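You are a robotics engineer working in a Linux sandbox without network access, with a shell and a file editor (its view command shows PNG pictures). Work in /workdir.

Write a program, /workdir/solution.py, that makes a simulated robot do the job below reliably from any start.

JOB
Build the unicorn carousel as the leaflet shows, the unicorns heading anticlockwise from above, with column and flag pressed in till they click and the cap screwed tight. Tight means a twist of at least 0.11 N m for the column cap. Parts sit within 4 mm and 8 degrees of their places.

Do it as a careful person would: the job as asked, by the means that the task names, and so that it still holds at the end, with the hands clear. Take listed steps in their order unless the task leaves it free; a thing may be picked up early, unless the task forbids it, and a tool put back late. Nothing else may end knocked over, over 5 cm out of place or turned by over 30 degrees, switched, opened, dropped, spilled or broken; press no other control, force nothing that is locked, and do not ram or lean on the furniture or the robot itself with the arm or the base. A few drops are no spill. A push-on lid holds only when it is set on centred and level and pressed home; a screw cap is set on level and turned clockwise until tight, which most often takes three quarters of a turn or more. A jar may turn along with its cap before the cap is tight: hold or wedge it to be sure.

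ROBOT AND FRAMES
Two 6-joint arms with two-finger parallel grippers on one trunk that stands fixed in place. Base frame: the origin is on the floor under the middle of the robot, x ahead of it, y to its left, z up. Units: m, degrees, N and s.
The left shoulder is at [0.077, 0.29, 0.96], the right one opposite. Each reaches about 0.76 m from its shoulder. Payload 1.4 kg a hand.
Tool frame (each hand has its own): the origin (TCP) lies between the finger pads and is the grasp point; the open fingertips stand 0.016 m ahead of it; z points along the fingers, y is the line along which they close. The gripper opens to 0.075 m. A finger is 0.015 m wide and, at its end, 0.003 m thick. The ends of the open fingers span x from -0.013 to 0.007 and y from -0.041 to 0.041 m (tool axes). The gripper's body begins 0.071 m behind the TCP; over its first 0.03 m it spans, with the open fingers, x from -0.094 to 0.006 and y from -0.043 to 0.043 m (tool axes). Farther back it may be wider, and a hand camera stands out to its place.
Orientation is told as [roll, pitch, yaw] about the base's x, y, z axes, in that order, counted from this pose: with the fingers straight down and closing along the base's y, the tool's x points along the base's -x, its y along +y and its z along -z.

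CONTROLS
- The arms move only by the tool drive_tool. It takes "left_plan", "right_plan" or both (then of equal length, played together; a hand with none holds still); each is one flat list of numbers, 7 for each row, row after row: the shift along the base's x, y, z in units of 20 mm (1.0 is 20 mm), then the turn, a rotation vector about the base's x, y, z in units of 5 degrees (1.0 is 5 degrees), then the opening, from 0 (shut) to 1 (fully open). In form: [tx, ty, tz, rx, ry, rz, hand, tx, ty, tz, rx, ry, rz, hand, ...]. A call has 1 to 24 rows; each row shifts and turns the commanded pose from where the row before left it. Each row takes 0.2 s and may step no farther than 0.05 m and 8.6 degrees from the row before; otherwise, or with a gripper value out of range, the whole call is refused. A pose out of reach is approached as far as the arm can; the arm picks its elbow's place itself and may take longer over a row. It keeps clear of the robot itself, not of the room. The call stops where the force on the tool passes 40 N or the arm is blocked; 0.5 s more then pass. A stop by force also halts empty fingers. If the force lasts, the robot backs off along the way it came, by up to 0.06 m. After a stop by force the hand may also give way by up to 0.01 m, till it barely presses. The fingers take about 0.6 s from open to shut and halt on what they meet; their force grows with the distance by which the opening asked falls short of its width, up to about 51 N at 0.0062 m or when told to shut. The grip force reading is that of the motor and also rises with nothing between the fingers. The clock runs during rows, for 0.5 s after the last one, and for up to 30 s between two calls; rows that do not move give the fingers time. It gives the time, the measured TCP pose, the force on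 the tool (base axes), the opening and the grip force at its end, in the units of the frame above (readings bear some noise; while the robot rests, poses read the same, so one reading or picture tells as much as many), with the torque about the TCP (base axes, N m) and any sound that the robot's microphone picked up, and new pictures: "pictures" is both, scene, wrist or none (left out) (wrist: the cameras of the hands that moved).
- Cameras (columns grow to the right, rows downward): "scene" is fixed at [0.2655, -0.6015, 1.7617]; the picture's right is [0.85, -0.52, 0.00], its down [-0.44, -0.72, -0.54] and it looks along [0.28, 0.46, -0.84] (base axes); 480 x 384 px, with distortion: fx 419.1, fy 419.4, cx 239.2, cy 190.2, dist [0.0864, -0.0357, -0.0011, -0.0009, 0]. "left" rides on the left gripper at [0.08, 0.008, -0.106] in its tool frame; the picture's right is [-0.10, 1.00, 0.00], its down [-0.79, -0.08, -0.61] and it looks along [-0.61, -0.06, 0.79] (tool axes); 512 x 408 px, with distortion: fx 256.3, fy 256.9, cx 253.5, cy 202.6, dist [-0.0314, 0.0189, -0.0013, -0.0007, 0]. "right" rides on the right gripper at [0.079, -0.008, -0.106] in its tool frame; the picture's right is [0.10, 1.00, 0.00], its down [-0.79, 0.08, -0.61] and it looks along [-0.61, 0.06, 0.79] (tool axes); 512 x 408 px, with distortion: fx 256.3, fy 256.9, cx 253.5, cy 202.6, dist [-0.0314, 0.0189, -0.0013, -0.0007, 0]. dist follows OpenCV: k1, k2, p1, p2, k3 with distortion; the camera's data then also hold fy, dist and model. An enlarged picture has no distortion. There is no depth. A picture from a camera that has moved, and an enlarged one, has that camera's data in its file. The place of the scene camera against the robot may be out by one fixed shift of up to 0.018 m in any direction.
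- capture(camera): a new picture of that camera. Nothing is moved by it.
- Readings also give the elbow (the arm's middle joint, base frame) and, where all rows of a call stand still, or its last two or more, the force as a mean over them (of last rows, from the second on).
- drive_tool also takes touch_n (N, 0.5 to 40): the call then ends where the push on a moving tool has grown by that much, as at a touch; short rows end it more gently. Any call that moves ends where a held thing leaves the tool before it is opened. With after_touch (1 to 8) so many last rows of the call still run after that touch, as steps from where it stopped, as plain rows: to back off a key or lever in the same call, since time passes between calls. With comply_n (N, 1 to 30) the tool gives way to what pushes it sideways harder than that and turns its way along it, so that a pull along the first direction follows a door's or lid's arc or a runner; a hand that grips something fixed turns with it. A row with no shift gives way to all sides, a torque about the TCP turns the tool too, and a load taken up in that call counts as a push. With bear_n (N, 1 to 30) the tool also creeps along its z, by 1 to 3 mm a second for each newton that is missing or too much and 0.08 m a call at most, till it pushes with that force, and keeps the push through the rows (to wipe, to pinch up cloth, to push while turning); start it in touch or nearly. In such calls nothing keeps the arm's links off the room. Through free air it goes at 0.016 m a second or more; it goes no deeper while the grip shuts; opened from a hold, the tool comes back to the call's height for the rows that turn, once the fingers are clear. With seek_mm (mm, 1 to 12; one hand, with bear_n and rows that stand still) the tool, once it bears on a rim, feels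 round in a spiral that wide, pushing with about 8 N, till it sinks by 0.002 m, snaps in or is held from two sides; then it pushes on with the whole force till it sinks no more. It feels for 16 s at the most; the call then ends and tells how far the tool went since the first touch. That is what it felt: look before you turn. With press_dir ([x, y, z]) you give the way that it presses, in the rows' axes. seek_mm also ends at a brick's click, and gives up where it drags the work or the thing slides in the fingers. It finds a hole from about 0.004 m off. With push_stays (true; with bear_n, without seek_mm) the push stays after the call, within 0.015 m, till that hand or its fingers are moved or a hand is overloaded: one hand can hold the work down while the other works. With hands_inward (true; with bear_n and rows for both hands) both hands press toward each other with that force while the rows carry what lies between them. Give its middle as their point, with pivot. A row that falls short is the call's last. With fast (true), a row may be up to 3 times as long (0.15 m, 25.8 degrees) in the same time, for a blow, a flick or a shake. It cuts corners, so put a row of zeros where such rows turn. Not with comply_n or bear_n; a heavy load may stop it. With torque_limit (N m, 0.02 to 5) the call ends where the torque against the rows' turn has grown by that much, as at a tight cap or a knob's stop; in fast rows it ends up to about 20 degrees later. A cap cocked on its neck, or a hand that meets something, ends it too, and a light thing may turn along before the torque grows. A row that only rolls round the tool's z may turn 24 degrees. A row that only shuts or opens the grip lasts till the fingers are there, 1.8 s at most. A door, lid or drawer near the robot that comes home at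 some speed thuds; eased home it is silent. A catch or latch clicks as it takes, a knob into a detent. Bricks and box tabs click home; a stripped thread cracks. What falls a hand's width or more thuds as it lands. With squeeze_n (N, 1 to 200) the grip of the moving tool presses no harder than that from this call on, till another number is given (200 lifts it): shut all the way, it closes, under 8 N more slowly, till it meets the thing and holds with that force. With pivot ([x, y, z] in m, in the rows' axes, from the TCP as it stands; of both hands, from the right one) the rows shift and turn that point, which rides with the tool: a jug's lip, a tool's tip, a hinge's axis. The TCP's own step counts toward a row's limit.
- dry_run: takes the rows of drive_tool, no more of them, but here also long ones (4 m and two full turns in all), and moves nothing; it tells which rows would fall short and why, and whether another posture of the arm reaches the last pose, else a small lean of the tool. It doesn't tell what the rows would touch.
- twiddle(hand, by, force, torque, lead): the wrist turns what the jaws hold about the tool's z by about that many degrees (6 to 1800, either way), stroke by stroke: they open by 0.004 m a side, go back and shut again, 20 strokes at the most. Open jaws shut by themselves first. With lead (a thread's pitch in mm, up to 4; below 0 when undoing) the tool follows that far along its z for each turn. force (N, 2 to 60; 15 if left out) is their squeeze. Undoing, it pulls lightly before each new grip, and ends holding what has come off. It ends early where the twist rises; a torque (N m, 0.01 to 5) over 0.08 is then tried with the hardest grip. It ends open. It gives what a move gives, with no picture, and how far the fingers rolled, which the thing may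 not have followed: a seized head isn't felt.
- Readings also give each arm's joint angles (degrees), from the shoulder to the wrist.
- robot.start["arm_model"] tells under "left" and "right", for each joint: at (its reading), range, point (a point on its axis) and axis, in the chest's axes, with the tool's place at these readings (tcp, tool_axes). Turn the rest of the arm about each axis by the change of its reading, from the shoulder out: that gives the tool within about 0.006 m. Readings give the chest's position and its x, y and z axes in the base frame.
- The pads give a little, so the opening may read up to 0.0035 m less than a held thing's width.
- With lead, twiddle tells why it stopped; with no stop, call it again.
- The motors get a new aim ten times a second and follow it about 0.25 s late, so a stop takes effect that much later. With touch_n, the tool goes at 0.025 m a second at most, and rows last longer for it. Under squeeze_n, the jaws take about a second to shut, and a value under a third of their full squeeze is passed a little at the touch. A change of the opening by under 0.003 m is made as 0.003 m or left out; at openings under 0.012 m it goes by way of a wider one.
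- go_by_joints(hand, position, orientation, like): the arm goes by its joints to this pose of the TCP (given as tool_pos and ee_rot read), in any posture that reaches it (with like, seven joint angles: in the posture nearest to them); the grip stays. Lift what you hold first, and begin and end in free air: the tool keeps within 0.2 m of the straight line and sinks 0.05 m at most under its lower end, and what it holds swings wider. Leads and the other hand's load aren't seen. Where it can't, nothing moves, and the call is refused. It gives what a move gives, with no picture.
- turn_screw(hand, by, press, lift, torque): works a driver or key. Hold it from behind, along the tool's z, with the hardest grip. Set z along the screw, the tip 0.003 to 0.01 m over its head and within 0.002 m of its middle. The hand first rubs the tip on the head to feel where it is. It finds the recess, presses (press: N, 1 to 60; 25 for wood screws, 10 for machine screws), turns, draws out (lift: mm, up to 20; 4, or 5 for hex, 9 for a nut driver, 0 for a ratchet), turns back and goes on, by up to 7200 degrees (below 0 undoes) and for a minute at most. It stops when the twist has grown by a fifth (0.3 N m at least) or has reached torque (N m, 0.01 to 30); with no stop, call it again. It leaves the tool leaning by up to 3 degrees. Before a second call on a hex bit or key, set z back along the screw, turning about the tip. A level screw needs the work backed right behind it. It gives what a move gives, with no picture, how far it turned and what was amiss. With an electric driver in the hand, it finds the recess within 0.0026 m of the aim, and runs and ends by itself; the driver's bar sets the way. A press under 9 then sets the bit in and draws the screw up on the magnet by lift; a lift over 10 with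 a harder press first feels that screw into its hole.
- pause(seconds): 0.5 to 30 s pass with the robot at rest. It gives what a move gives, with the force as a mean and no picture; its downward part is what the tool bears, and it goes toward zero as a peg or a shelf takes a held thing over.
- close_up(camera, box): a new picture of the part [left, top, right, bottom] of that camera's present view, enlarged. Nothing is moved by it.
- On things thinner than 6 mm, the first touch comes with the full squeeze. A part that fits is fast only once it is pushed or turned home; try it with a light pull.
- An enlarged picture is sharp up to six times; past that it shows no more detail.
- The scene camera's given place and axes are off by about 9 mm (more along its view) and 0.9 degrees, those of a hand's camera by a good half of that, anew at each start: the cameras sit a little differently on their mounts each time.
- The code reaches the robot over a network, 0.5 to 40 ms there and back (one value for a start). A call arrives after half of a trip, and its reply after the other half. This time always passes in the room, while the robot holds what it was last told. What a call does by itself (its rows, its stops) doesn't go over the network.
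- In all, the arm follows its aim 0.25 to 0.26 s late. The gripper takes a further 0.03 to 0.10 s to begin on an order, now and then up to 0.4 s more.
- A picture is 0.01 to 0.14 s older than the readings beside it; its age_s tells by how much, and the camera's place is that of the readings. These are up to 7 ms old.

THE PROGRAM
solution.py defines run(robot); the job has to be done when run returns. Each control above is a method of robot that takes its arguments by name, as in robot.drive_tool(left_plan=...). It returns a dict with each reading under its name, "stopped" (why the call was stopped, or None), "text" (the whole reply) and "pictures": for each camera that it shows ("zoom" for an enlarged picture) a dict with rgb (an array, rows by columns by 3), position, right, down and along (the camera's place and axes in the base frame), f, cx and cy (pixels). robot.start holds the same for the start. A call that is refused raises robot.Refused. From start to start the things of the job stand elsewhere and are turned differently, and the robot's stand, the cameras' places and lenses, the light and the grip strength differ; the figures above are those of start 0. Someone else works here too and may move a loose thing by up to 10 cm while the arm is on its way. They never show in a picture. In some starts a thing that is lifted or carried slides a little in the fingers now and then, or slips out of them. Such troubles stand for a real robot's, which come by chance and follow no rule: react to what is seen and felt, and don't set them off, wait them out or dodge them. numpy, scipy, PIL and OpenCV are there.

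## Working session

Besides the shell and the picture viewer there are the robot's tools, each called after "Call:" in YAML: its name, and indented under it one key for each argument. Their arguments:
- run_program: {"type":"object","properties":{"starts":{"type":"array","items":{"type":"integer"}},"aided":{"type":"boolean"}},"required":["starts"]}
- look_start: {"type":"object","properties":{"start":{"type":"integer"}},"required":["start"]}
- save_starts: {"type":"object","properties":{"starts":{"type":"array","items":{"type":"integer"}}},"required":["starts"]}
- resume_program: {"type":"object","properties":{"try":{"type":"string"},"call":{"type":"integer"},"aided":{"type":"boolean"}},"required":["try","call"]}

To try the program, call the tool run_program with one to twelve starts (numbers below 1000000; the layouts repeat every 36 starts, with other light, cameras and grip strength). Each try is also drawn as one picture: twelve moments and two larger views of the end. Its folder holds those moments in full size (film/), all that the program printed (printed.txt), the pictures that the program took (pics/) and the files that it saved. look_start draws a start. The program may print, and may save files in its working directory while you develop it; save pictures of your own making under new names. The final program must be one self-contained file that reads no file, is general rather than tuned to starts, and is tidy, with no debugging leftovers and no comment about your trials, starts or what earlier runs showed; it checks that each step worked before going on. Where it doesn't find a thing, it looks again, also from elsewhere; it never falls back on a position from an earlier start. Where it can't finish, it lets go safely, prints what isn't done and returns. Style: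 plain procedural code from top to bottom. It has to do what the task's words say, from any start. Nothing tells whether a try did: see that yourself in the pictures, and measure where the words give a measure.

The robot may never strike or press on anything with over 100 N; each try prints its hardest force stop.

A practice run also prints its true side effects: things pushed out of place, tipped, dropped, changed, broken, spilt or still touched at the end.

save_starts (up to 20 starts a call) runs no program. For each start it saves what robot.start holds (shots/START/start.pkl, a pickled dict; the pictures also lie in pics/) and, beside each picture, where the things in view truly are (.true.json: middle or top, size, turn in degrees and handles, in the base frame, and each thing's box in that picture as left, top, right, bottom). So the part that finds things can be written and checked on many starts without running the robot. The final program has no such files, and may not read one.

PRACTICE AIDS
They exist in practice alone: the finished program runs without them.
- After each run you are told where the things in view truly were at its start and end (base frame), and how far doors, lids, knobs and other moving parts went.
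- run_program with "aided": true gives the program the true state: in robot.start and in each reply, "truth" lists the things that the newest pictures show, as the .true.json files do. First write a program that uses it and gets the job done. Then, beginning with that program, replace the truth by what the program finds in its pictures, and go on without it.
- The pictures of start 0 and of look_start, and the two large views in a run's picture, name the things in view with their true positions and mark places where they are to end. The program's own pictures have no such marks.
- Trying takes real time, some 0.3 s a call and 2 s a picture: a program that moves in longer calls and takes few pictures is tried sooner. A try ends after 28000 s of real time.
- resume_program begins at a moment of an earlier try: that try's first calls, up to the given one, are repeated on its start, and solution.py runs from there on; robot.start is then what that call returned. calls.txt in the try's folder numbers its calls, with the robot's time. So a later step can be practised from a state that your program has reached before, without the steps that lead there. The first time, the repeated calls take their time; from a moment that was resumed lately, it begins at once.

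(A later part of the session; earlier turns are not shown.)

```bash
cd /workdir; ls; wc -l src/*; ls runs | tail -8; cat build.py
```

```text
build.py
dev
lg
mont.py
pics
py
runs
shots
solution.py
src
start0
   106 src/10_poses.py
   115 src/20_arm.py
   161 src/30_motion.py
   110 src/40_shapes.py
   153 src/45_parts.py
   164 src/50_room.py
   298 src/60_vision.py
   154 src/65_views.py
   327 src/70_search.py
   221 src/75_plans.py
   460 src/80_handling.py
   179 src/85_turning.py
   254 src/90_steps.py
    43 src/99_run.py
  2745 total
046_start5
047_start5
048_start5
049_start5
050_start5
051_start5
052_start5
053_start5
#!/usr/bin/env python3
import sys,glob,re
arg=sys.argv[1] if len(sys.argv)>1 else ''
parts=[open(f).read().rstrip('\n') for f in sorted(glob.glob('/workdir/src/[0-9]*.py'))]
text='\n\n\n'.join(parts)+'\n'
if arg=='final':
    text=''.join(l for l in text.splitlines(True) if not l.rstrip().endswith('#D'))
else:
    text+='\n'+open('/workdir/dev/debug.py').read()
    open('/workdir/dev/lib.py','w').write(text)
    if arg=='lib': sys.exit()
    if arg: text+='\n'+open(arg).read()
compile(text,'solution.py','exec')
open('/workdir/solution.py','w').write(text)
```

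```bash
cd /workdir; cat src/45_parts.py src/75_plans.py
```

```text
HOLES = [(56, 0), (0, 56), (-56, 0), (0, -56)]
RACK_HOLES = [(-61, y) for y in (-75, -25, 25, 75)]
UNICORN_PEGS = [(-95, y) for y in (-50, 0, 50, 100)]
BOARD = 8.5
COAT = np.r_[lattice((-16, -5, 6, 17), (-3, 3), (18, 29)), [(-23, 0, 4), (22, 0, 4), (27, 0, 42)]]
HAIR = [(-26, 0, 25), (-28, 0, 18), (9, 0, 44), (12, 0, 50)]
SLAB = plank((-140, -135, 0), (140, 135, BOARD))


def straw_shape(length, colour):
    return joined(
        lathe([(3.3, 1), (4.4, 0), (5.9, 0), (5.9, length), (4.4, length), (3.3, length - 1),
               (3.3, 1, 0)]),
        rod(6, 0, length), balls((0, 0, 6), (0, 0, length - 6), 6.5),
        painted(colour, *[circle(4, z, 4) for z in np.linspace(2, length - 2, 4)]), rests=(0, 90))


def unicorn_shape(*paints):
    blocks = [[(-21, 13.5), (21, 13.5), (21, 32), (-21, 32)],
              [(-27, 0), (-22.3, 0), (-11, 16.5), (-22.9, 20)],
              [(20.1, 0), (25.4, 0), (20.3, 21), (10.7, 16)],
              [(10.3, 31), (22.4, 31), (22.3, 44), (20.5, 50.5), (12.6, 51.3)],
              [(18.5, 41.4), (30.1, 37.4), (32.6, 40.9), (20.7, 50.6)]]
    return joined(
        prism([(-27, 0), (-22.3, 0), (-13, 13.5), (12.2, 13.5), (20.1, 0), (25.4, 0), (20.3, 21),
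               (22.4, 31), (22.3, 40.1), (30.1, 37.4), (32.6, 40.9), (20.7, 50.6), (12.6, 51.3),
               (10.3, 32), (-21, 32), (-21, 21), (-22.9, 20)], 5.85, parts=["lines"]),
        *[prism(corners, 5.85, parts=["blocks"]) for corners in blocks],
        prism([(6.4, 31.8), (9.5, 32), (16.1, 51.1), (13.5, 54.3), (7.1, 45.3)], 2.5),
        prism([(-30.8, 14.2), (-26.9, 12.6), (-21.1, 23.1), (-21.1, 31.3), (-28, 28.5)], 2.8),
        lathe([(4, 32, 0), (3.2, 32)], hides=False),
        box((-31, -6, 0), (25, 6, 32)), box((6, -6, 32), (33, 6, 60)),
        balls((-25, 0, 23), (16, 0, 23), 8), balls((-22, 0, 6), (-22, 0, 6), 7),
        balls((21, 0, 6), (21, 0, 6), 7), balls((15, 0, 40), (25, 0, 48), 9),
        *paints, rests=(0, 90, -90))


SHAPES = {
    "base": joined(
        lathe([(0, 0), (62, 0), (62, 17.6), (58, 21.7), (3.9, 21.7), (3.9, 44.6), (2.7, 46),
               (0, 46)]),
        rod(62, 0, 22), rod(4, 22, 46), painted("purple", circle(58, 4), circle(55, 20)),
        rests=[0], level=True),
    "disc": joined(
        lathe([(4.2, 1.4), (5.6, 0), (24.7, 0), (24.7, 10), (5.6, 10), (4.2, 8.6), (4.2, 1.4, 0)]),
        rod(25, 0, 10), hoop(20, 5, 5.5), painted("white", circle(22, 10), circle(13, 10, 6)),
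        surround=circle(40, 0), rests=[0]),
    "deck": joined(
        lathe([(4.3, 0, 0), (75, 0), (75, 15), (25.5, 15), (25.5, 31), (23.45, 31), (22.25, 29.8),
               (22.25, 15, 0), (4.3, 15), (4.3, 0, 0)]),
        *[lathe([(4, 15, 0), (3.1, 15)], hole, hides=False) for hole in HOLES],
        rod(75, 0, 15), rod(25.5, 15, 31), hoop(67.5, 7.5, 8), hoop(40, 7.5, 8),
        painted("teal", circle(72, 3), circle(72, 13)), rests=[0]),
    "hole": joined(lathe([(4, 15, 0), (3.1, 15)], hides=False), rod(4, 3, 15)),
    "column": joined(
        lathe([(0, 0), (21, 0, 0), (22.1, 3.9), (22.1, 108.8), (17.7, 121, 0), (13.5, 128, 0),
               (16.7, 129.6), (12.9, 130, 0), (12.9, 159), (0, 159)]),
        rod(22.2, 0, 115), rod(18, 115, 131), rod(13.5, 131, 159),
        balls((0, 0, 22), (0, 0, 105), 23), hoop(17, 5, 5), balls((0, 0, 130), (0, 0, 146), 15),
        painted("pink", *[circle(19, z, 8) for z in (7, 40, 73, 106)]),
        rests=(0, 90), yaws=(0, 180)),
    "pole": joined(
        lathe([(0, 0), (2, 0), (3, 1, 0), (3, 123), (2, 124), (0, 124)]), rod(3, 0, 124),
        balls((0, 0, 3), (0, 0, 121), 3.5), painted("gold", lattice([0], [0], range(22, 124, 9))),
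        rests=[90]),
    "short straw": straw_shape(19.4, "orange"),
    "long straw": straw_shape(40, "blue"),
    "purple unicorn": unicorn_shape(painted("purple", COAT)),
    "white unicorn": unicorn_shape(painted("pink", HAIR), painted("white", COAT)),
    "canopy": joined(
        lathe([(80, 0), (80, 17.7), (23.5, 44), (16.3, 45.8), (16.3, 56), (13.8, 56), (13.8, 40, 0)]),
        rod(80, 0, 22), rod(68, 22, 28), rod(55, 28, 34), rod(42, 34, 40), rod(29, 40, 45),
        rod(16.3, 45, 56), hoop(72, 9, 9), hoop(45, 24, 9),
        painted("pink", circle(76, 15, 15), circle(50, 30, 9)), rests=(0, 180)),
    "cap": joined(
        lathe([(13.5, 0), (16.1, 0), (16.1, 12.1, 0), (15.3, 12.9), (5.95, 12.9), (5.95, 22.8),
               (3.9, 22.8), (2.57, 21.5), (2.57, 10, 0)]),
        rod(16.1, 0, 13), rod(6, 13, 23), hoop(10, 6.5, 6.5), balls((0, 0, 17), (0, 0, 17), 7),
        painted("red", circle(14, 2, 8), circle(14, 11, 8), circle(4, 21, 4)),
        rests=(0, 90, 150), yaws=(0, 180)),
    "crown": joined(
        lathe([(17, 1.2), (18.2, 0, 0), (19.55, 0), (19.55, 15, 0), (17, 15), (17, 1.2, 0)]),
        *[prism([(-6.7, 15), (6.7, 15), (0, 24.7)], 1, turn(Z, 45 * DEG * k) @ shift(y=18.3 * MM))
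          for k in range(8)],
        rod(19.6, 0, 25), hoop(13, 7, 7), hoop(13, 18, 7),
        painted("gold", circle(18, 3), circle(18, 13)),
        rests=(0, 90, 180), yaws=(0, 11, 22, 34, 180)),
    "flag": joined(
        lathe([(0, 0), (1.4, 0), (2.5, 1, 0), (2.5, 16, 0), (3.9, 16), (6, 18), (6, 28.2),
               (3.9, 30.1), (2.5, 30.1, 0), (2.5, 58), (0, 58)]),
        prism([(2, 38.1), (33.9, 47.2), (2, 56.1)], 0.7),
        rod(2.5, 0, 58), rod(6, 16, 30), box((2, -1, 38), (18, 1, 56)), box((18, -1, 43), (34, 1, 52)),
        balls((0, 0, 3), (0, 0, 55), 3), balls((0, 0, 23), (0, 0, 23), 7),
        balls((8, 0, 47), (29, 0, 47), 4),
        painted("blue", circle(4, 19, 4), circle(4, 27, 4),
                [(6, 0, 42), (6, 0, 52), (12, 0, 47), (19, 0, 47), (26, 0, 47)]),
        painted("wood", lattice([0], [0], (3, 8, 13, 34, 45, 55))), rests=(95, -95)),
    "board": joined(
        SLAB, painted("wood", square(128, BOARD)), surround=square(152, 0),
        rests=[0], yaws=(0, 90), level=True),
    "pole board": joined(
        SLAB, plank((-74, -90, BOARD), (-48, 90, 26.7)),
        *[rod(3, BOARD, 17, (-111, y)) for _, y in RACK_HOLES], level=True),
    "unicorn board": joined(
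        SLAB, plank((-68, -113, BOARD), (-42, -87, 20)),
        *[rod(3, BOARD, 30, peg) for peg in UNICORN_PEGS],
        painted("purple", [(x + along, y, 34) for x, y in UNICORN_PEGS for along in (-15, 0, 15)]),
        level=True),
    "leaflet": joined(
        plank((-210, -1, 0), (210, 1, 305)),
        painted("white", lattice(range(-200, 201, 50), [0], (8, 100, 190, 298))),
        surround=lattice(range(-200, 201, 50), [-15], [-10]), rests=[-30], level=True),
    "stand": joined(box((-200, -490, 0), (160, 490, 893)), rod(45, 893, 975, (60, 300)),
                    rod(45, 893, 975, (60, -300))),
    "walls": joined(box((-800, -900, -700), (700, -710, 900)), box((-800, 850, -700), (700, 950, 900)),
                    box((240, -900, 420), (700, 900, 900))),
    "carousel": joined(rod(80, 0, 165), rod(22, 165, 225)),
    "unknown": joined(box((160, -900, 700), (1200, 900, 880)), box((680, -330, 700), (1200, 330, 1020))),
}

# How each part is held: its width, the stretch of its axis that the pads may take, the squeeze
# in N and, unless it is round, the directions from which the hand may come.
HOLDS = {"disc": (49.4, 0, 10, 20), "deck": (51, 16, 31, 40), "column": (44.2, 45, 105, 20),
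         "pole": (6, 35, 122, 15), "short straw": (11.8, 0, 19.4, 10), "long straw": (11.8, 0, 40, 10),
         "purple unicorn": (11.7, 14, 32, 10, (0, 180)), "white unicorn": (11.7, 14, 32, 10, (0, 180)),
         "canopy": (32.6, 46, 56, 1), "cap": (32.2, 0, 12, 6), "crown": (39.1, 0, 15, 4),
         "flag": (12, 18, 28, 30)}
WEIGHTS = {"deck": 2.0, "column": 0.7, "canopy": 0.6}
REVERSIBLE = ("disc", "pole", "short straw", "long straw")
THIN = ("column", "canopy", "cap", "crown")

# How each part goes on its carrier: the heights in the carrier's frame at which it is seated, is
# let go, meets the carrier and is clear of it; the height of the place on the part that meets it;
# how exactly that has to be aimed; and the forces with which it is pushed home, one after another.
Fit = namedtuple("Fit", "seated released meets clear mouth slack forces")
FITS = {"disc": Fit(21.7, 21.7, 46, 46, 0, 0.6, (1, 2, 3)),
        "deck": Fit(31.1, 31.1, 46, 46, 0, 0.6, (2, 4, 6)),
        "column": Fit(18, 18, 33, 34, 0, 0.7, (17, 19, 22, 25)),
        "pole": Fit(3, 3, 15, 15, 0, 0.65, (1, 1.5, 2)),
        "short straw": Fit(12, 80, 124, 124, 0, 0.6, ()),
        "long straw": Fit(12, 80, 124, 124, 0, 0.6, ()),
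        "purple unicorn": Fit(17.9, 85.5, 110.5, 124, 13.5, 0.65, ()),
        "white unicorn": Fit(38.5, 85.5, 110.5, 124, 13.5, 0.65, ()),
        "canopy": Fit(91.3, 119, 119, 159, 40, 0.6, ()),
        "cap": Fit(155.5, 155.5, 159, 159, 0, 0.6, (0, 0.5, 1)),
        "crown": Fit(135.2, 140, 162.9, 173, 0, 0.6, (0.5, 1, 2)),
        "flag": Fit(10, 10, 22.8, 22.8, 0, 0.6, (8, 12, 16, 20, 25))}

ANCHORS = ("base", "deck", "column", "canopy", "cap")
# By how many mm and degrees parts may stand off their seats.
LOOSENESS = {"deck": (0.25, (0.6, 0.6, 3)), "pole": (0.4, (3, 3, 0.1)),
             "canopy": (0.5, 0.7), "cap": ((0.3, 0.3, 1.5), 0.5),
             "purple unicorn": (0.4, (2, 2, 5)), "white unicorn": (0.4, (2, 2, 5))}
# ------------------------------------------------------------------------------ planning grasps

LIFT = 0.045


def grasps(kind, count):
    """Random poses of the hand in a part's frame, and a cost for how little of it the pads hold."""
    _, low, high, _, *sides = HOLDS[kind]
    around = RANDOM.choice(sides[0], count) if sides else RANDOM.uniform(0, 360, count)
    poses = (shift(z=RANDOM.uniform(low, high, count) * MM)
             @ hand_pose(around * DEG, RANDOM.uniform(-180, 180, count) * DEG)
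             @ shift(RANDOM.uniform(-3, 8, count) * MM, 0, RANDOM.triangular(-13, -13, 6, count) * MM))
    axis = lattice([0], [0], np.linspace(low, high, 25)) * MM
    x, _, z = np.moveaxis(carry(inv(poses), axis) / MM, -1, 0)
    held = ((x < 6) & (z < 15) & (z > -12) & (x > z - 19) & (x > -16)).mean(1) * (high - low)
    return poses, 3 * np.maximum(1 - held / min(high - low, 16), 0) ** 2 + 9 * (held < 4)


def upward(arm, tools, heights):
    """The postures for each tool pose, raised by each of the heights."""
    return solve_joints(arm["root"], shift(z=np.asarray(heights)) @ tools[:, None])


def awkwardness(joints):
    """A cost for joints near their ends and for a stretched elbow, which is hard to steer."""
    spare = leeway(joints)
    return np.where(spare > 0, np.exp(-abs(spare) / (6 * DEG))
                    + np.exp((48 * DEG - joints[..., 2]) / (14 * DEG)), np.inf)


def strain(arm, tools, rise):
    """A quick cost for tool poses that are reached from above: joint ranges, slope and table."""
    corners = [(7, 0, 16), (-4, 0, 16), (-92, 0, -60), (-44, 0, -190), (87, 0, -115)]
    heights = carry(tools, np.array(corners) * MM)[..., 2] - TABLE
    good = (heights > np.array([0, 0, 15, 35, 28]) * MM).all(1) & (abs(tools[:, 2, 1]) < 0.45)
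    costs = np.full(len(tools), np.inf)
    costs[good] = awkwardness(upward(arm, tools[good], (0, rise))).max(1) + 4 * tools[good, 2, 1] ** 2
    return costs


def crowding(arm, joints, opening, obstacles):
    """A cost for coming near things; the fingertips may come very near to what things lie on."""
    spheres = arm_balls(arm, joints, opening)
    spheres[..., 2 * len(FINGER):, 3] += 3 * MM
    flat = [thing for thing in obstacles if thing["kind"].endswith("board")]
    others = [thing for thing in obstacles if not thing["kind"].endswith("board")]
    below, beside = gaps(spheres, flat), gaps(spheres, others, 0)
    cost = np.exp(-abs(below) / MM) + 2 * np.exp(-abs(beside) / (2.5 * MM))
    return np.where((below > 0) & (beside > 0) & (own_gap(arm, joints) > 0.01), cost, np.inf)


def cheapest(costs, count):
    order = np.argsort(costs)[:count]
    return order[np.isfinite(costs[order])]


def way_out(arm, tool, opening, obstacles):
    """The tool pose to which the open hand best draws back from a grasp, or None."""
    share = np.array([0, 0.35, 0.65, 1])[:, None]
    steps = unit(share * UP - (1 - share) * tool[:3, 2])[:, None] * np.arange(10)[:, None] * 0.008
    poses = shift(*np.moveaxis(steps, -1, 0)) @ tool
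    joints = solve_joints(arm["root"], poses)
    free = gaps(arm_balls(arm, np.nan_to_num(joints), opening), obstacles)
    good = np.cumprod((leeway(joints) > -2 * DEG) & (free > np.minimum(free[:, :1], 2 * MM) - MM), 1)
    scores = np.where(good, np.minimum(free, 0.016) - 0.0002 * abs(np.arange(10) - 5), -1)
    scores += 0.5 * np.minimum(free[:, 1:4], 6 * MM).mean(1, keepdims=True)
    best = np.unravel_index(scores.argmax(), scores.shape)
    return poses[best] if good[best] and free[best] > 6 * MM else None


def fitting_grasps(kind, count=3000):
    """Grasps in which the hand meets the part only with its pads."""
    if "grasps" not in SHAPES[kind]:
        poses, costs = grasps(kind, 4 * count)
        keep = cheapest(costs + RANDOM.uniform(0, 1.5, len(costs)), 2 * count)
        free = gaps(moved_balls(poses[keep], hand_balls((HOLDS[kind][0] + 8) * MM)),
                    [{"shape": SHAPES[kind], "pose": np.eye(4)}], -1)
        good = free > 0.5 * MM
        poses, costs = poses[keep[good]], costs[keep[good]] + np.exp(-free[good] / MM)
        mouths = carry(inv(poses @ WORLD["arms"][0]["mount"]), FITS[kind].mouth * MM * UP)
        aside = np.arctan2(abs(mouths[:, 1]), mouths[:, 2])
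        SHAPES[kind]["grasps"] = poses, costs + np.clip(aside / (10 * DEG) - 2.6, 0, 2)
    poses, costs = SHAPES[kind]["grasps"]
    if kind == "flag" or "unicorn" in kind:
        return poses, costs
    chosen = RANDOM.integers(0, len(poses), 8 * count)
    return turn(Z, RANDOM.uniform(0, 360, len(chosen)) * DEG) @ poses[chosen], costs[chosen]


def ways_to_take(arm, thing):
    """Grasps by which this arm can lift a part: poses in its frame, openings and costs."""
    holds, costs = fitting_grasps(thing["kind"], 12000 if thing["kind"] == "flag" else 3000)
    tools = thing["pose"] @ holds
    costs = costs + strain(arm, tools, LIFT)
    keep = cheapest(costs + RANDOM.uniform(0, 2, len(costs)), 900)
    spare = RANDOM.choice([3 * MM, 5 * MM, 8 * MM, 8 * MM], len(keep))
    openings = np.minimum(HOLDS[thing["kind"]][0] * MM + 2 * spare, JAW)
    costs = costs[keep] + 1.5 * np.exp(-spare / (3 * MM))
    joints = upward(arm, tools[keep], (0, 0.02, LIFT))
    for level in range(3):
        good = np.isfinite(costs)
        costs[good] += crowding(arm, joints[good, level], openings[good], all_but(thing)) / (1 + level)
    best = cheapest(costs, 500)
    return holds[keep[best]], openings[best], costs[best]


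def ways_to_put(arm, kind, holds, costs, goal, obstacles, count=20):
    """Of these grasps and the goal's poses, the pairs that let a part be set down from above.

    Gives the grasp's and the pose's number and the cost; best first.
    """
    if not len(holds) or not len(goal["poses"]):
        return []
    pairs = np.unique(RANDOM.integers(0, [len(holds), len(goal["poses"])], (20000, 2)), axis=0)
    tools = goal["poses"][pairs[:, 1]] @ holds[pairs[:, 0]]
    costs = costs[pairs[:, 0]] + goal["costs"][pairs[:, 1]] + 2 * strain(arm, tools, goal["rise"])
    keep = cheapest(costs + RANDOM.uniform(0, 1, len(costs)), 600)
    joints = upward(arm, tools[keep], np.linspace(0, goal["rise"], int(goal["rise"] / 0.015) + 2))
    opening, costs = (HOLDS[kind][0] + 6) * MM, costs[keep]
    crowds = crowding(arm, joints[:, 0], opening, obstacles)
    good = cheapest(costs + crowds, 120)
    costs = costs[good] + np.max([crowds[good]] + [
        crowding(arm, joints[good, level], opening, obstacles)
        for level in range(1, joints.shape[1])], axis=0)
    return [(*pairs[keep[good[i]]], costs[i]) for i in cheapest(costs, count)]


def goal_for(job):
    """The poses in which a part may be let go, and from how high it comes."""
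    way = FITS[job["kind"]]
    yaws = np.zeros(1) if "unicorn" in job["kind"] else np.arange(0, 360, 3.0)
    place = (job["carrier"]["pose"] @ inv(job["carrier"]["lean"]) @ job["seat"]
             @ shift(z=(way.released - way.seated) * MM))
    return {"poses": place @ turn(Z, yaws * DEG), "costs": 0 * yaws,
            "rise": (way.clear - way.released + 14) * MM}


def plan_transfer(thing, goal):
    """The best way to take a part and to set it down at the goal, or None."""
    plans, poses = [], [thing["pose"]]
    if thing["kind"] in REVERSIBLE and lean(thing["pose"]) > 45 * DEG:
        poses.append(thing["pose"] @ shift(z=thing["shape"]["height"]) @ turn(X, np.pi))
    for arm, thing["pose"] in itertools.product(WORLD["arms"], poses):
        holds, openings, costs = ways_to_take(arm, thing)
        for i, j, cost in ways_to_put(arm, thing["kind"], holds, costs, goal, all_but(thing)):
            if way_out(arm, thing["pose"] @ holds[i], openings[i], WORLD["things"]) is not None:
                plans.append({"arm": arm, "source": thing["pose"], "hold": holds[i], "cost": cost,
                              "opening": openings[i], "target": goal["poses"][j]})
                break
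    plan = min(plans, key=lambda plan: plan["cost"], default=None)
    thing["pose"] = plan["source"] if plan else poses[0]
    if plan: say("plan", thing["kind"], plan["arm"]["side"], f"{plan['cost']:.1f}")  #D
    return plan


def free_places(thing, count=1500):
    """Random poses in which a part would rest between or on the boards, clear of everything."""
    shape = thing["shape"]
    boards = np.array([board["pose"][:2, 3] for board in things_of("pole board", "unicorn board")])
    low, high = np.array([boards[:, 0].mean() - 0.14, boards[:, 1].min() - 0.1]), boards.max(0) + 0.1
    spin = RANDOM.uniform(0, 360, count) * (thing["kind"] != "flag" and "unicorn" not in thing["kind"])
    poses = (shift(*RANDOM.uniform(low, high, (count, 2)).T) @ turn(Z, RANDOM.uniform(0, 7, count))
             @ turn(X, RANDOM.choice(shape["rests"][:2], count) * DEG) @ turn(Z, spin * DEG)
             @ shift(*-shape["middle"]))
    corners = carry(poses, shape["corners"])
    ground = ground_under(corners + 0.012 * unit(corners - corners.mean(1, keepdims=True)))
    poses[:, 2, 3] += ground.max(1) - corners[..., 2].min(1) + MM
    good = (np.ptp(ground, axis=1) == 0) & (corners[..., 0].min(1) > low[0] - 0.02)
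    raised = moved_balls(shift(z=0.012) @ poses, shape["balls"])
    flat = [one for one in all_but(thing) if one["kind"].endswith("board")]
    good &= gaps(raised, flat) > 0.008
    return poses[good & (gaps(raised, all_but(thing, *flat), 0) > 0.025)]


def stopover(thing, goal):
    """As a goal, the places on the table from which a part could best be taken to its goal."""
    places = free_places(thing)
    totals = np.full(len(places), 6.0)
    holds, costs = fitting_grasps(thing["kind"])
    for arm in WORLD["arms"]:
        for i, _, cost in ways_to_put(arm, thing["kind"], holds, costs, goal, all_but(thing), 120):
            totals = np.minimum(totals, cost + strain(arm, places @ holds[i], LIFT))
    return {"poses": places, "costs": totals, "rise": LIFT}


def plan_shove(thing, count=6000):
    """An arm and the tool poses between which its shut fingers push a part to a freer place."""
    _, low, high, *_ = HOLDS[thing["kind"]]
    centre = carry(thing["pose"], (low + high) / 2 * MM * UP)
    ways = turn(Z, RANDOM.uniform(0, 7, count))[:, :3, 0]
    back = RANDOM.uniform(0.012, thing["shape"]["radius"] + 0.02, count)
    lengths = np.linspace(-back, RANDOM.uniform(0.015, 0.05, count), 5).T
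    tips = centre + ways[:, None] * lengths[..., None]
    tips[..., 2] = ground_under(tips).max(1, keepdims=True) + 2.5 * MM
    ends = shift(*(ways * (lengths[:, -1:] + HOLDS[thing["kind"]][0] / 2 * MM)).T) @ thing["pose"]
    corners = carry(ends, thing["shape"]["corners"])
    ground = ground_under(corners + 0.015 * unit(corners - corners.mean(1, keepdims=True)))
    spheres = moved_balls(shift(z=2 * MM) @ ends, thing["shape"]["balls"])
    loose = [one for one in all_but(thing) if not one["kind"].endswith("board")]
    worth = (3 * (np.ptp(ground, axis=1) > 0) + 5 * np.exp(-gaps(spheres, loose, 0) / 0.015)
             + 8 * norm(ends[:, :2, 3] - [0.42, 0.3 * np.sign(centre[1])], axis=1))
    worth[(gaps(spheres, all_but(thing), 0) < 0) | (tips[:, 0, 2] > centre[2] + MM)] = np.inf
    best = (np.inf, None, None)
    for arm in WORLD["arms"]:
        heading = bearing(centre - arm["root"][:3, 3]) + RANDOM.uniform(-60, 60, count) * DEG
        hands = (hand_pose(heading, RANDOM.uniform(0, 60, count) * DEG)
                 @ turn(Z, RANDOM.uniform(-100, 100, count) * DEG) @ shift(-2 * MM, 0, -14 * MM))
        tools = shift(*np.moveaxis(tips, -1, 0)) @ hands[:, None]
        costs = worth + strain(arm, tools[:, 0], LIFT) + strain(arm, tools[:, -1], LIFT)
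        keep = cheapest(costs + RANDOM.uniform(0, 2, count), 1200)
        joints = solve_joints(arm["root"], tools[keep])
        costs = costs[keep] + np.max([crowding(arm, joints[:, k], 0.0, all_but(thing) if k else WORLD["things"])
                                      for k in range(5)], axis=0)
        for i in cheapest(costs, 10):
            if costs[i] < best[0] and all(way_out(arm, tool, 0.0, all_but(thing)) is not None
                                          for tool in tools[keep[i], ::4]):
                best = (costs[i], arm, tools[keep[i], ::4])
    if best[1] is None:
        raise Trouble(f"the {thing['kind']} cannot be taken or pushed")
    say("shove", best[1]["side"], f"{best[0]:.1f}", mm(best[2][:, :3, 3]).ravel(), best[2][0, :3, 2])  #D
    return best[1:]
```

```bash
cd /workdir; cat src/80_handling.py
```

```text
# ------------------------------------------------------------------------------- handling parts

ROUGH = np.r_[[1.2 * MM] * 3, [2 * DEG] * 3]


def approach(arm, tool, opening, squeeze):
    """Bring the open hand to a short way from a pose among things, and give that place."""
    ready = way_out(arm, tool, opening, WORLD["things"])
    if ready is None:
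        raise Trouble(f"no room for the {arm['side']} hand")
    set_jaws(arm, opening, squeeze_n=squeeze)
    travel(arm, solve_joints(arm["root"], ready))
    return ready


def draw_back(arm, obstacles):
    away = way_out(arm, tool_now(arm), arm["opening"], obstacles)
    glide(arm, shift(z=0.03) @ tool_now(arm) if away is None else away)


def grip(thing, plan):
    """Go to a part, check in a picture that it is still there, and grip it."""
    arm, before = plan["arm"], thing["pose"]
    park(other(arm))
    ready = approach(arm, before @ plan["hold"], plan["opening"], HOLDS[thing["kind"]][3])
    picture = snap(arm, middle_of(thing), thing["shape"]["radius"] + 0.02)
    share = refine(thing, [picture], [before], 5 * MM, (2.5, 3))
    colours = colour_share([picture], thing)
    lay_down(thing, [picture])
    say("take", thing["kind"], arm["side"], f"share {share:.2f} colours {colours:.2f}", md(difference(thing["pose"], before)))  #D
    if share < 0.45 or share + colours < 0.75:
        thing.update(pose=before, sure=False)
        raise Trouble(f"the {thing['kind']} is not where it was")
    tool = thing["pose"] @ plan["hold"]
    ready = shift(*(tool - before @ plan["hold"])[:3, 3]) @ ready
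    if abs(carry(inv(ready), tool_now(arm)[:3, 3])[1]) > 1.5 * MM:
        glide(arm, ready)
    glide(arm, tool)
    settle(arm, tool, np.zeros(3), ROUGH, 2)
    set_jaws(arm, 0)
    say("  width", mm(arm["width"]), WORLD["reply"][arm["side"] + "_gripper_force"], md(difference(tool_now(arm), tool)))  #D
    arm.update(held=thing, grip=inv(plan["hold"]))
    check_grip(arm)
    return arm


def take(thing, plan):
    arm = grip(thing, plan)
    glide(arm, shift(z=LIFT) @ thing["pose"] @ plan["hold"])
    check_grip(arm)


def holds_well(arm):
    width = HOLDS[arm["held"]["kind"]][0]
    return 0.8 * width - 2.5 < arm["width"] / MM < width + 2


def check_grip(arm):
    if not holds_well(arm):
        raise Trouble(f"the hand is not holding the {arm['held']['kind']} properly")


def let_go(arm, thing):
    """Open the hand and draw it back from a thing."""
    width = max(HOLDS[thing["kind"]][0] * MM, arm["width"])
    arm["held"], thing["squash"] = None, np.eye(4)
    openings = np.minimum(width + np.array([14, 10, 6]) * MM, JAW)
    free = gaps(moved_balls(tool_now(arm), hand_balls(openings)), all_but(thing))
    set_jaws(arm, openings[np.argmax(np.minimum(free, 2.5 * MM))])
    draw_back(arm, WORLD["things"])


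def set_down(arm, target):
    """Lay the held part on the table."""
    thing, tool = arm["held"], target @ inv(arm["grip"])
    travel(arm, solve_joints(arm["root"], shift(z=LIFT) @ tool))
    check_grip(arm)
    glide(arm, shift(z=-2 * MM) @ tool, learn=False)
    thing["pose"] = target
    let_go(arm, thing)


def shove(thing):
    """Push a part that cannot be gripped where it lies."""
    arm, (start, end) = plan_shove(thing)
    park(other(arm))
    approach(arm, start, 0.0, 10)
    glide(arm, start)
    settle(arm, start, 14 * MM * UP, ROUGH, 2)
    glide(arm, end, 0.005, False)
    draw_back(arm, all_but(thing))
    set_jaws(arm, 0.04)
    thing["pose"] = shift(*0.6 * (end - start)[:3, 3]) @ thing["pose"]


def fetch(thing, goal):
    """Take a part so that it can go to its goal; if need be, lay it down better first."""
    for _ in range(5):
        plan = plan_transfer(thing, goal)
        if plan:
            take(thing, plan)
            return plan
        plan = plan_transfer(thing, stopover(thing, goal))
        if plan:
            take(thing, plan)
            set_down(plan["arm"], plan["target"])
        else:
            shove(thing)
        locate(thing)
    raise Trouble(f"the {thing['kind']} cannot be taken")


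def carousel():
    """The base and all that has been put on it, each after its carrier."""
    return things_of("base") + WORLD["built"]


def attach(thing, job):
    yaw = bearing((inv(job["carrier"]["pose"] @ job["seat"]) @ thing["pose"])[:3, 0])
    thing.update(carrier=job["carrier"], placed=True, sure=True, lean=np.eye(4),
                 seat=job["seat"] @ turn(Z, yaw * (job["kind"] != "pole")))
    WORLD["built"].append(thing)
    ride(carousel()[:-1])


def ride(fitted=()):
    """Put the models of the carousel's parts on their seats, except those that were just fitted."""
    for thing in carousel()[1:]:
        if not any(thing is one for one in fitted):
            thing["pose"] = thing["carrier"]["pose"] @ thing["seat"] @ thing["lean"]


def spin_model(angle):
    deck = things_of("deck")[0]
    deck.update(seat=deck["seat"] @ turn(Z, angle), pose=deck["pose"] @ turn(Z, angle))
    ride([deck])


def find_poles(pictures, span):
    """Find how far the deck has spun, up to span degrees, and how each pole leans in its hole."""
    deck = things_of("deck")[0]
    spins = np.arange(-span, span + 1)
    tilts = lattice(*[np.linspace(-5, 5, 17) * DEG] * 2)
    tilts = tilts[norm(tilts, axis=1) < 5.1 * DEG]
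    leans = shift(z=6 * MM) @ turn(X, tilts[:, 0]) @ turn(Y, tilts[:, 1]) @ shift(z=-6 * MM)
    totals, poles = -1.5 * np.minimum(abs(spins), 3), []
    for hole in np.array(HOLES) * MM:
        foot = deck["pose"] @ shift(*hole)
        moves = shift(*(carry(deck["pose"] @ turn(Z, spins * DEG), np.r_[hole, 0]) - foot[:3, 3]).T)
        standing_in = [pole for pole in riders(deck, "pole") if norm(pole["seat"][:2, 3] - hole) < MM]
        for picture in pictures if not standing_in else ():
            totals += rod_scores(picture, {"shape": SHAPES["hole"], "pose": foot}, moves)
        for pole in standing_in:
            motions = moves[:, None] @ deck["pose"] @ pole["seat"] @ leans @ inv(pole["pose"])
            scores = sum(rod_scores(picture, one, motions) for picture in pictures
                         for one in [pole] + riders(pole, "short straw", "long straw"))
            scores -= 0.6 * norm(difference(leans, pole["lean"])[:, 3:], axis=1) / DEG
            totals += scores.max(1)
            poles.append((pole, scores.argmax(1)))
    for pole, best in poles:
        pole["lean"] = leans[best[totals.argmax()]]
    if abs(spins[totals.argmax()]) > 1.5: say("  spin found", spins[totals.argmax()], np.round(np.sort(totals)[[-1, -2, -5, 0]]))  #D
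    spin_model(spins[totals.argmax()] * DEG)


def rod_scores(picture, thing, motions):
    """How much of a round thing's outline, filled with its colour, shows after each motion."""
    local, _, normals = projected(picture, thing)
    maps, poses = edge_maps(picture), motions @ thing["pose"]

    def indices(points):
        spots = np.round(pixels(picture, carry(poses, points))).astype(int) + SLIDE
        x, y = np.moveaxis(spots.clip(0, np.array(maps.shape[:0:-1]) - 1), -1, 0)
        return y, x

    edges = maps[(directions(normals), *indices(local))]
    if not thing["shape"]["paint"]:
        return edges.sum(-1)
    colour = np.pad(coloured(picture, thing["shape"]["paint"][0][0], 0.1), SLIDE)
    return np.sum((0.25 + edges) * colour[indices(local * UP)], -1)


def riders(carrier, *kinds):
    return [thing for thing in carousel()[1:] if thing["carrier"] is carrier and thing["kind"] in kinds]


def scene_for(thing, point):
    """The middle and radius of what has to be seen while a part's mouth is at a point."""
    base = carousel()[0]["pose"]
    if thing and thing["kind"] == "canopy":
        return carry(base, 0.11 * UP), 0.14
    if things_of("canopy")[0]["placed"]:
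        return carry(base, 0.195 * UP), 0.075
    return point + 0.35 * (carry(base, 0.04 * UP) - point), 0.1


def watch(arm, thing, point, sweep):
    """Bring the other hand's camera to where it sees a point from another side than this one's.

    The canopy hides its place, so it is watched from low down, with all of the carousel.
    """
    watcher, (centre, radius) = other(arm), scene_for(thing, point)
    obstacles = WORLD["things"] + [one for joints in [*sweep, None] for one in arm_things(arm, joints)]
    around = np.vstack([carry(one["pose"], one["shape"]["corners"]) for one in carousel() + [thing]])
    around = RANDOM.choice(around[norm(around - centre, axis=1) < max(radius, 0.09)], 40)
    if thing["kind"] == "canopy":
        point, elevation, aims = centre, 0.2, [(0.09, (0.25, 0.45), (0, 30))] * 2
    else:
        elevation, aims = 0.5, [(size, (0.17, 0.38), (10, 65)) for size in (0.04, 0.07)]
    postures = np.vstack([viewpoints(watcher, point, *one, obstacles) for one in aims])
    blinds = [] if thing["kind"] == "canopy" else all_but(thing)
    mouth = sightlines(watcher, postures, point + circle(0.008, 0.002, 8), blinds)[0].mean(1)
    rest = sightlines(watcher, postures, around, [])[0].mean(1)
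    ways = carry(tool_pose(watcher["root"], postures), watcher["mount"][:3, 3]) - point
    own = unit(carry(tool_now(arm), arm["mount"][:3, 3]) - point)
    across = norm(np.cross(unit(ways), own), axis=1)
    costs = (-3 * mouth - 4 * rest - 2.5 * across + 3 * norm(ways, axis=1)
             + 1.5 * abs(unit(ways)[:, 2] - elevation) + 0.1 * effort(watcher, postures))
    i = go_to_one(watcher, postures, costs)
    say("watch", f"seen {mouth[i]:.2f} {rest[i]:.2f} across {across[i]:.2f}", mm(ways[i]))  #D


def carousel_beliefs(parts, home, doubt):
    """That the base is within doubt mm of its home and that the other parts are on their seats."""
    return [near(parts[0], (doubt, doubt, 1.5), (0.3, 0.3, 0.1), home)] + [
        near(one, *LOOSENESS.get(one["kind"], (0.25, 0.5)), one["seat"] @ one["lean"], one["carrier"])
        for one in parts[1:]]


def find_axle(pictures):
    """Fit the parts on the carousel's axis and give them.

    The last picture finds them. Then the first one's camera is taken to be right, so that all
    comes out in its arm's own frame.
    """
    axle = [one for one in carousel() if one["kind"] in ANCHORS]
    base, camera, home = axle[0], pictures[-1]["pose"], axle[0]["home"]
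    for attempt in range(5):
        jitter = RANDOM.normal(0, min(attempt, 1), 6) * np.r_[[2 * MM] * 3, DEG, DEG, 0]
        base["pose"], pictures[-1]["pose"] = nudged(home, jitter), camera
        ride()
        fit(pictures[-1:], [(axle, (8 + 4 * attempt) * MM)], carousel_beliefs(axle, home, 3 + 2 * attempt))
        fit(pictures, [(axle, 5 * MM)], carousel_beliefs(axle, home, 1 + attempt)
            + [near(picture, 2, 0.4) for picture in pictures[1:]])
        ride(axle)
        say("  axle", f"{share_of(axle, 0):.2f} {share_of(axle, -1):.2f}", sum(one["points"] for one in axle), "base", md(difference(base["pose"], home)), "cam", md(difference(pictures[-1]["pose"], camera)))  #D
        if share_of(axle) > 0.7 - 0.04 * attempt:
            if attempt > 1 or share_of(axle[:2], 0) > 0.5:
                base["home"] = shift(*base["pose"][:2, 3], TABLE)
            return axle
    base["pose"] = home
    ride()
    raise Trouble("the carousel is not as it was")


def look(arm, point, thing=None, spread=(1, 1), span=9, alone=False):
    """Fit the carousel, and a thing that may be off by spread, in both hands' pictures or in this
    one's alone. The deck may have spun by span degrees."""
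    pictures = [snap(one, *scene_for(thing, point)) for one in (arm, other(arm))[:2 - alone]]
    looked(pictures, arm, thing, spread, span)  #D
    study(pictures, thing, spread, span)
    if thing and thing is arm["held"]:
        check_grip(arm)
        if share_of([thing]) < 0.5:
            find_in_hand(arm, pictures)
        arm["grip"] = inv(tool_now(arm)) @ thing["pose"]
    return pictures


def find_in_hand(arm, pictures):
    """Find the held part anew; it may have slid or swung between the pads."""
    thing, pads = arm["held"], tool_now(arm) @ shift(z=8 * MM)
    guesses = [pads @ turn(Y, swing * DEG) @ inv(pads) @ thing["pose"]
               for swing in (0, -7, 7, -15, 15, -25, 25)]
    share = refine(thing, pictures, guesses, 0.012, (6, 6))
    say("in hand", f"{share:.2f}", md(difference(thing["pose"], guesses[0])))  #D
    if share < 0.4:
        raise Trouble(f"the {thing['kind']} is not to be seen in the hand")


def study(pictures, thing, spread, span):
    cameras = [near(picture, 2, 0.4) for picture in pictures[1:]]
    group = find_axle(pictures)
    base, decks = group[0], group[1:2]
    poles = []
    if decks and not things_of("canopy")[0]["placed"]:
        find_poles(pictures, span)
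        poles = riders(decks[0], "pole")
        straws = [one for pole in poles for one in riders(pole, "short straw", "long straw")]
        group = group + poles + straws
    searches, beliefs = [(group, 0)], carousel_beliefs(group, base["home"], 1) + cameras
    if thing:
        was = thing["pose"]  #D
        searches.append(([thing], 2.5 * spread[0] * MM))
        beliefs.append(near(thing, *spread))
    fit(pictures, searches, beliefs)
    for deck in decks:
        spin = bearing((inv(base["pose"] @ deck["seat"]) @ deck["pose"])[:3, 0])
        deck["seat"] = deck["seat"] @ turn(Z, spin)
    for pole in poles:
        axis = (inv(pole["carrier"]["pose"] @ pole["seat"]) @ pole["pose"])[:3, 2]
        pole["lean"] = standing(6 * MM * UP, axis, (1, 0, 0)) @ shift(z=-6 * MM)
    ride(group)
    if thing: say("look", thing["kind"], thing["match"], thing["points"], md(difference(thing["pose"], was)))  #D
    if poles: say("  poles", *[f"{share_of([p]):.2f}{dg(difference(p['lean'], np.eye(4))[3:5]).round(1)}" for p in poles])  #D


def target_for(job, thing, height):
    """Where a held part has to be at this height in its carrier's frame.

    Round parts keep their yaw. A leaning pole is met at its top and then stood upright.
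    """
    carrier, way = job["carrier"], FITS[job["kind"]]
    place = job["seat"] @ shift(z=(height + way.mouth - way.seated) * MM)
    pose = carrier["pose"] @ inv(carrier["lean"]) @ place
    if height > way.meets - 10:
        pose[:3, 3] = (carrier["pose"] @ place)[:3, 3]
    yaw = 0.0 if "unicorn" in job["kind"] else bearing((inv(pose) @ thing["pose"])[:3, 0])
    return pose @ turn(Z, yaw) @ shift(z=-way.mouth * MM)


def mouth_of(thing, pose=None):
    return carry(thing["pose"] if pose is None else pose, FITS[thing["kind"]].mouth * MM * UP)


def bring(arm, job):
    """Carry the held part to above its place, and the other hand to where it can watch."""
    thing, goal = arm["held"], goal_for(job)
    park(other(arm))
    options = ways_to_put(arm, job["kind"], inv(arm["grip"])[None], np.zeros(1), goal, all_but(thing))
    if not options:
        raise Trouble(f"the {job['kind']} cannot be put on with this grip")
    tool = goal["poses"][options[0][1]] @ inv(arm["grip"])
    sweep = upward(arm, tool[None], np.linspace(goal["rise"], 0, 3))[0]
    travel(arm, sweep[0])
    check_grip(arm)
    watch(arm, thing, mouth_of(thing, target_for(job, thing, FITS[job["kind"]].meets)), sweep)


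def aim(arm, job):
    """Bring the held part's mouth to just above its carrier's, checked in pictures.

    Its last way down is to be made by the shoulder alone, whose arc is allowed for. It is aimed a
    little short, for the soft wrist lets it slide outward as soon as it touches.
    """
    thing, way = arm["held"], FITS[job["kind"]]
    yaw = 3 if "unicorn" in job["kind"] else 20
    tolerance = np.r_[way.slack * MM, way.slack * MM, 1.3 * MM, DEG, DEG, yaw * DEG]
    for attempt in range(5):
        target, point = target_for(job, thing, way.meets), mouth_of(thing, arm["grip"])
        joints = solve_joints(arm["root"], target @ inv(arm["grip"]))
        if np.isnan(joints).any():
            raise Trouble(f"the place of the {job['kind']} is out of reach")
        frames = link_frames(arm["root"], joints)
        x, y, z = jacobian(frames, carry(frames[6], point))[:3] @ give_for(arm, joints, point, UP)
        joints[1] -= 2.5 * MM / norm((target[:3, 3] - arm["root"][:3, 3])[:2])
        short = np.array([x, y]) * -0.7 * MM / max(np.hypot(x, y), z) * (way.released < way.meets)
        goal = shift(*short) @ tool_pose(arm["root"], joints)
        error = difference(goal @ shift(*point), tool_now(arm) @ shift(*point))
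        say("aim", attempt, md(error))  #D
        if attempt and abs(error / tolerance).max() < 1.2 + 0.15 * attempt:
            return
        if norm(error[:3]) > 6 * MM:
            glide(arm, shift(z=2 * MM) @ goal)
        settle(arm, goal, point, tolerance, 5)
        say("  settled", md(difference(goal @ shift(*point), tool_now(arm) @ shift(*point))))  #D
        look(arm, mouth_of(thing, target), thing)


def offset_of(job, thing, height):
    """Where a part's mouth is, in mm, from where it ought to be at a height."""
    target = target_for(job, thing, height)
    return (mouth_of(thing) - mouth_of(thing, target)) @ target[:3, :3] / MM


def engage(arm, job):
    """Get the held part started on its carrier."""
    thing = arm["held"]
    for _ in range(4):
        aim(arm, job)
        for depth in (4, 6, 7.5):
            plunge(arm, job, depth)
            look(arm, mouth_of(thing), thing, (1, 2))
            offset = offset_of(job, thing, FITS[job["kind"]].meets)
            say("engage", offset)  #D
            if offset[2] < -2.3 and norm(offset[:2]) < 2.5:
                return
            if norm(offset[:2]) > 10 / depth - 0.3 * (depth > 5):
                break
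        glide(arm, shift(z=(7 - offset[2]) * MM) @ tool_now(arm))
        look(arm, mouth_of(thing), thing, (2, 3))
    raise Trouble(f"the {job['kind']} does not go on")


def height_of(job, thing):
    """How high a part is in its carrier's frame, in mm."""
    return carry(inv(job["carrier"]["pose"]), thing["pose"][:3, 3])[2] / MM


def plunge(arm, job, depth):
    """Lower the held part into its carrier's mouth with the shoulder alone."""
    way = np.array([0, 1, 0, 0, 0, 0])
    drop = (height_of(job, arm["held"]) - FITS[job["kind"]].meets + depth) * MM
    joints = posture(arm)
    angle = drop / norm((arm["held"]["pose"][:3, 3] - arm["root"][:3, 3])[:2])
    rows = [np.where(way, command_for(arm, joints + way * angle * part, way), arm["command"])
            for part in (0, 0.3, 0.55, 0.8, 1)]
    drive(arm, rows)
    say("plunge", f"{height_of(job, arm['held']) - FITS[job['kind']].meets:.1f}", dg(posture(arm) - joints), arm["wrench"])  #D


def lower(arm, job, height, force=0.0):
    """Slide the held part down to a height on its carrier, leaning on it with a force."""
    thing = arm["held"]
    target = target_for(job, thing, height)
    start, end = tool_now(arm), target @ inv(arm["grip"])
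    step = difference(end, start)
    count = int(norm(step[:3]) / (5 * MM)) + 3
    path = solve_joints(arm["root"], np.array([nudged(start, step * part)
                                               for part in np.linspace(0, 1, count + 1)]))
    if leeway(path).min() < -3.5 * DEG:
        raise Trouble("the way down is out of reach")
    rows = [command_for(arm, joints, way) for joints, way in zip(path[1:], ways_along(path))]
    give = give_for(arm, path[-1], mouth_of(thing, arm["grip"]), -target[:3, 2])
    forces = np.r_[np.minimum(0.3 * np.arange(count), min(force, 1)), np.linspace(min(force, 1), force, int(force / 4) + 2)]
    drive(arm, [rows[min(k, count - 1)] + give * push for k, push in enumerate(forces)])
    say("lower", force, f"{height_of(job, thing) - height:.1f}", md(difference(thing["pose"], target)), arm["wrench"])  #D


def thread(arm, job):
    """Draw a straw or a unicorn a little way down its pole, so that the pole stands upright.

    It is to slide the rest of the way by itself; pushed, it would bind and tip the deck.
    """
    thing, height = arm["held"], FITS[job["kind"]].released
    lower(arm, job, height)
    for _ in range(3):
        look(arm, mouth_of(thing), thing, (1, 2))
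        offset = offset_of(job, thing, height)
        say("thread", offset)  #D
        if norm(offset[:2]) < 1.3:
            break
        settle(arm, target_for(job, thing, height + offset[2]) @ inv(arm["grip"]),
               mouth_of(thing, arm["grip"]), np.r_[0.7 * MM, 0.7 * MM, 4 * MM, [1.5 * DEG] * 3], 2)


def seat(arm, job):
    """Push the held part home; the column and the flag have to click."""
    thing, way = arm["held"], FITS[job["kind"]]
    for force in way.forces:
        WORLD["clicked"] = False
        lower(arm, job, way.released, force)
        if WORLD["clicked"]:
            return
        look(arm, mouth_of(thing), thing, (2, 3))
        offset = offset_of(job, thing, way.released)
        say("seat", force, offset)  #D
        if offset[2] < 2.5 and job["kind"] not in ("column", "flag"):
            return
    raise Trouble(f"the {job['kind']} does not go home")
```

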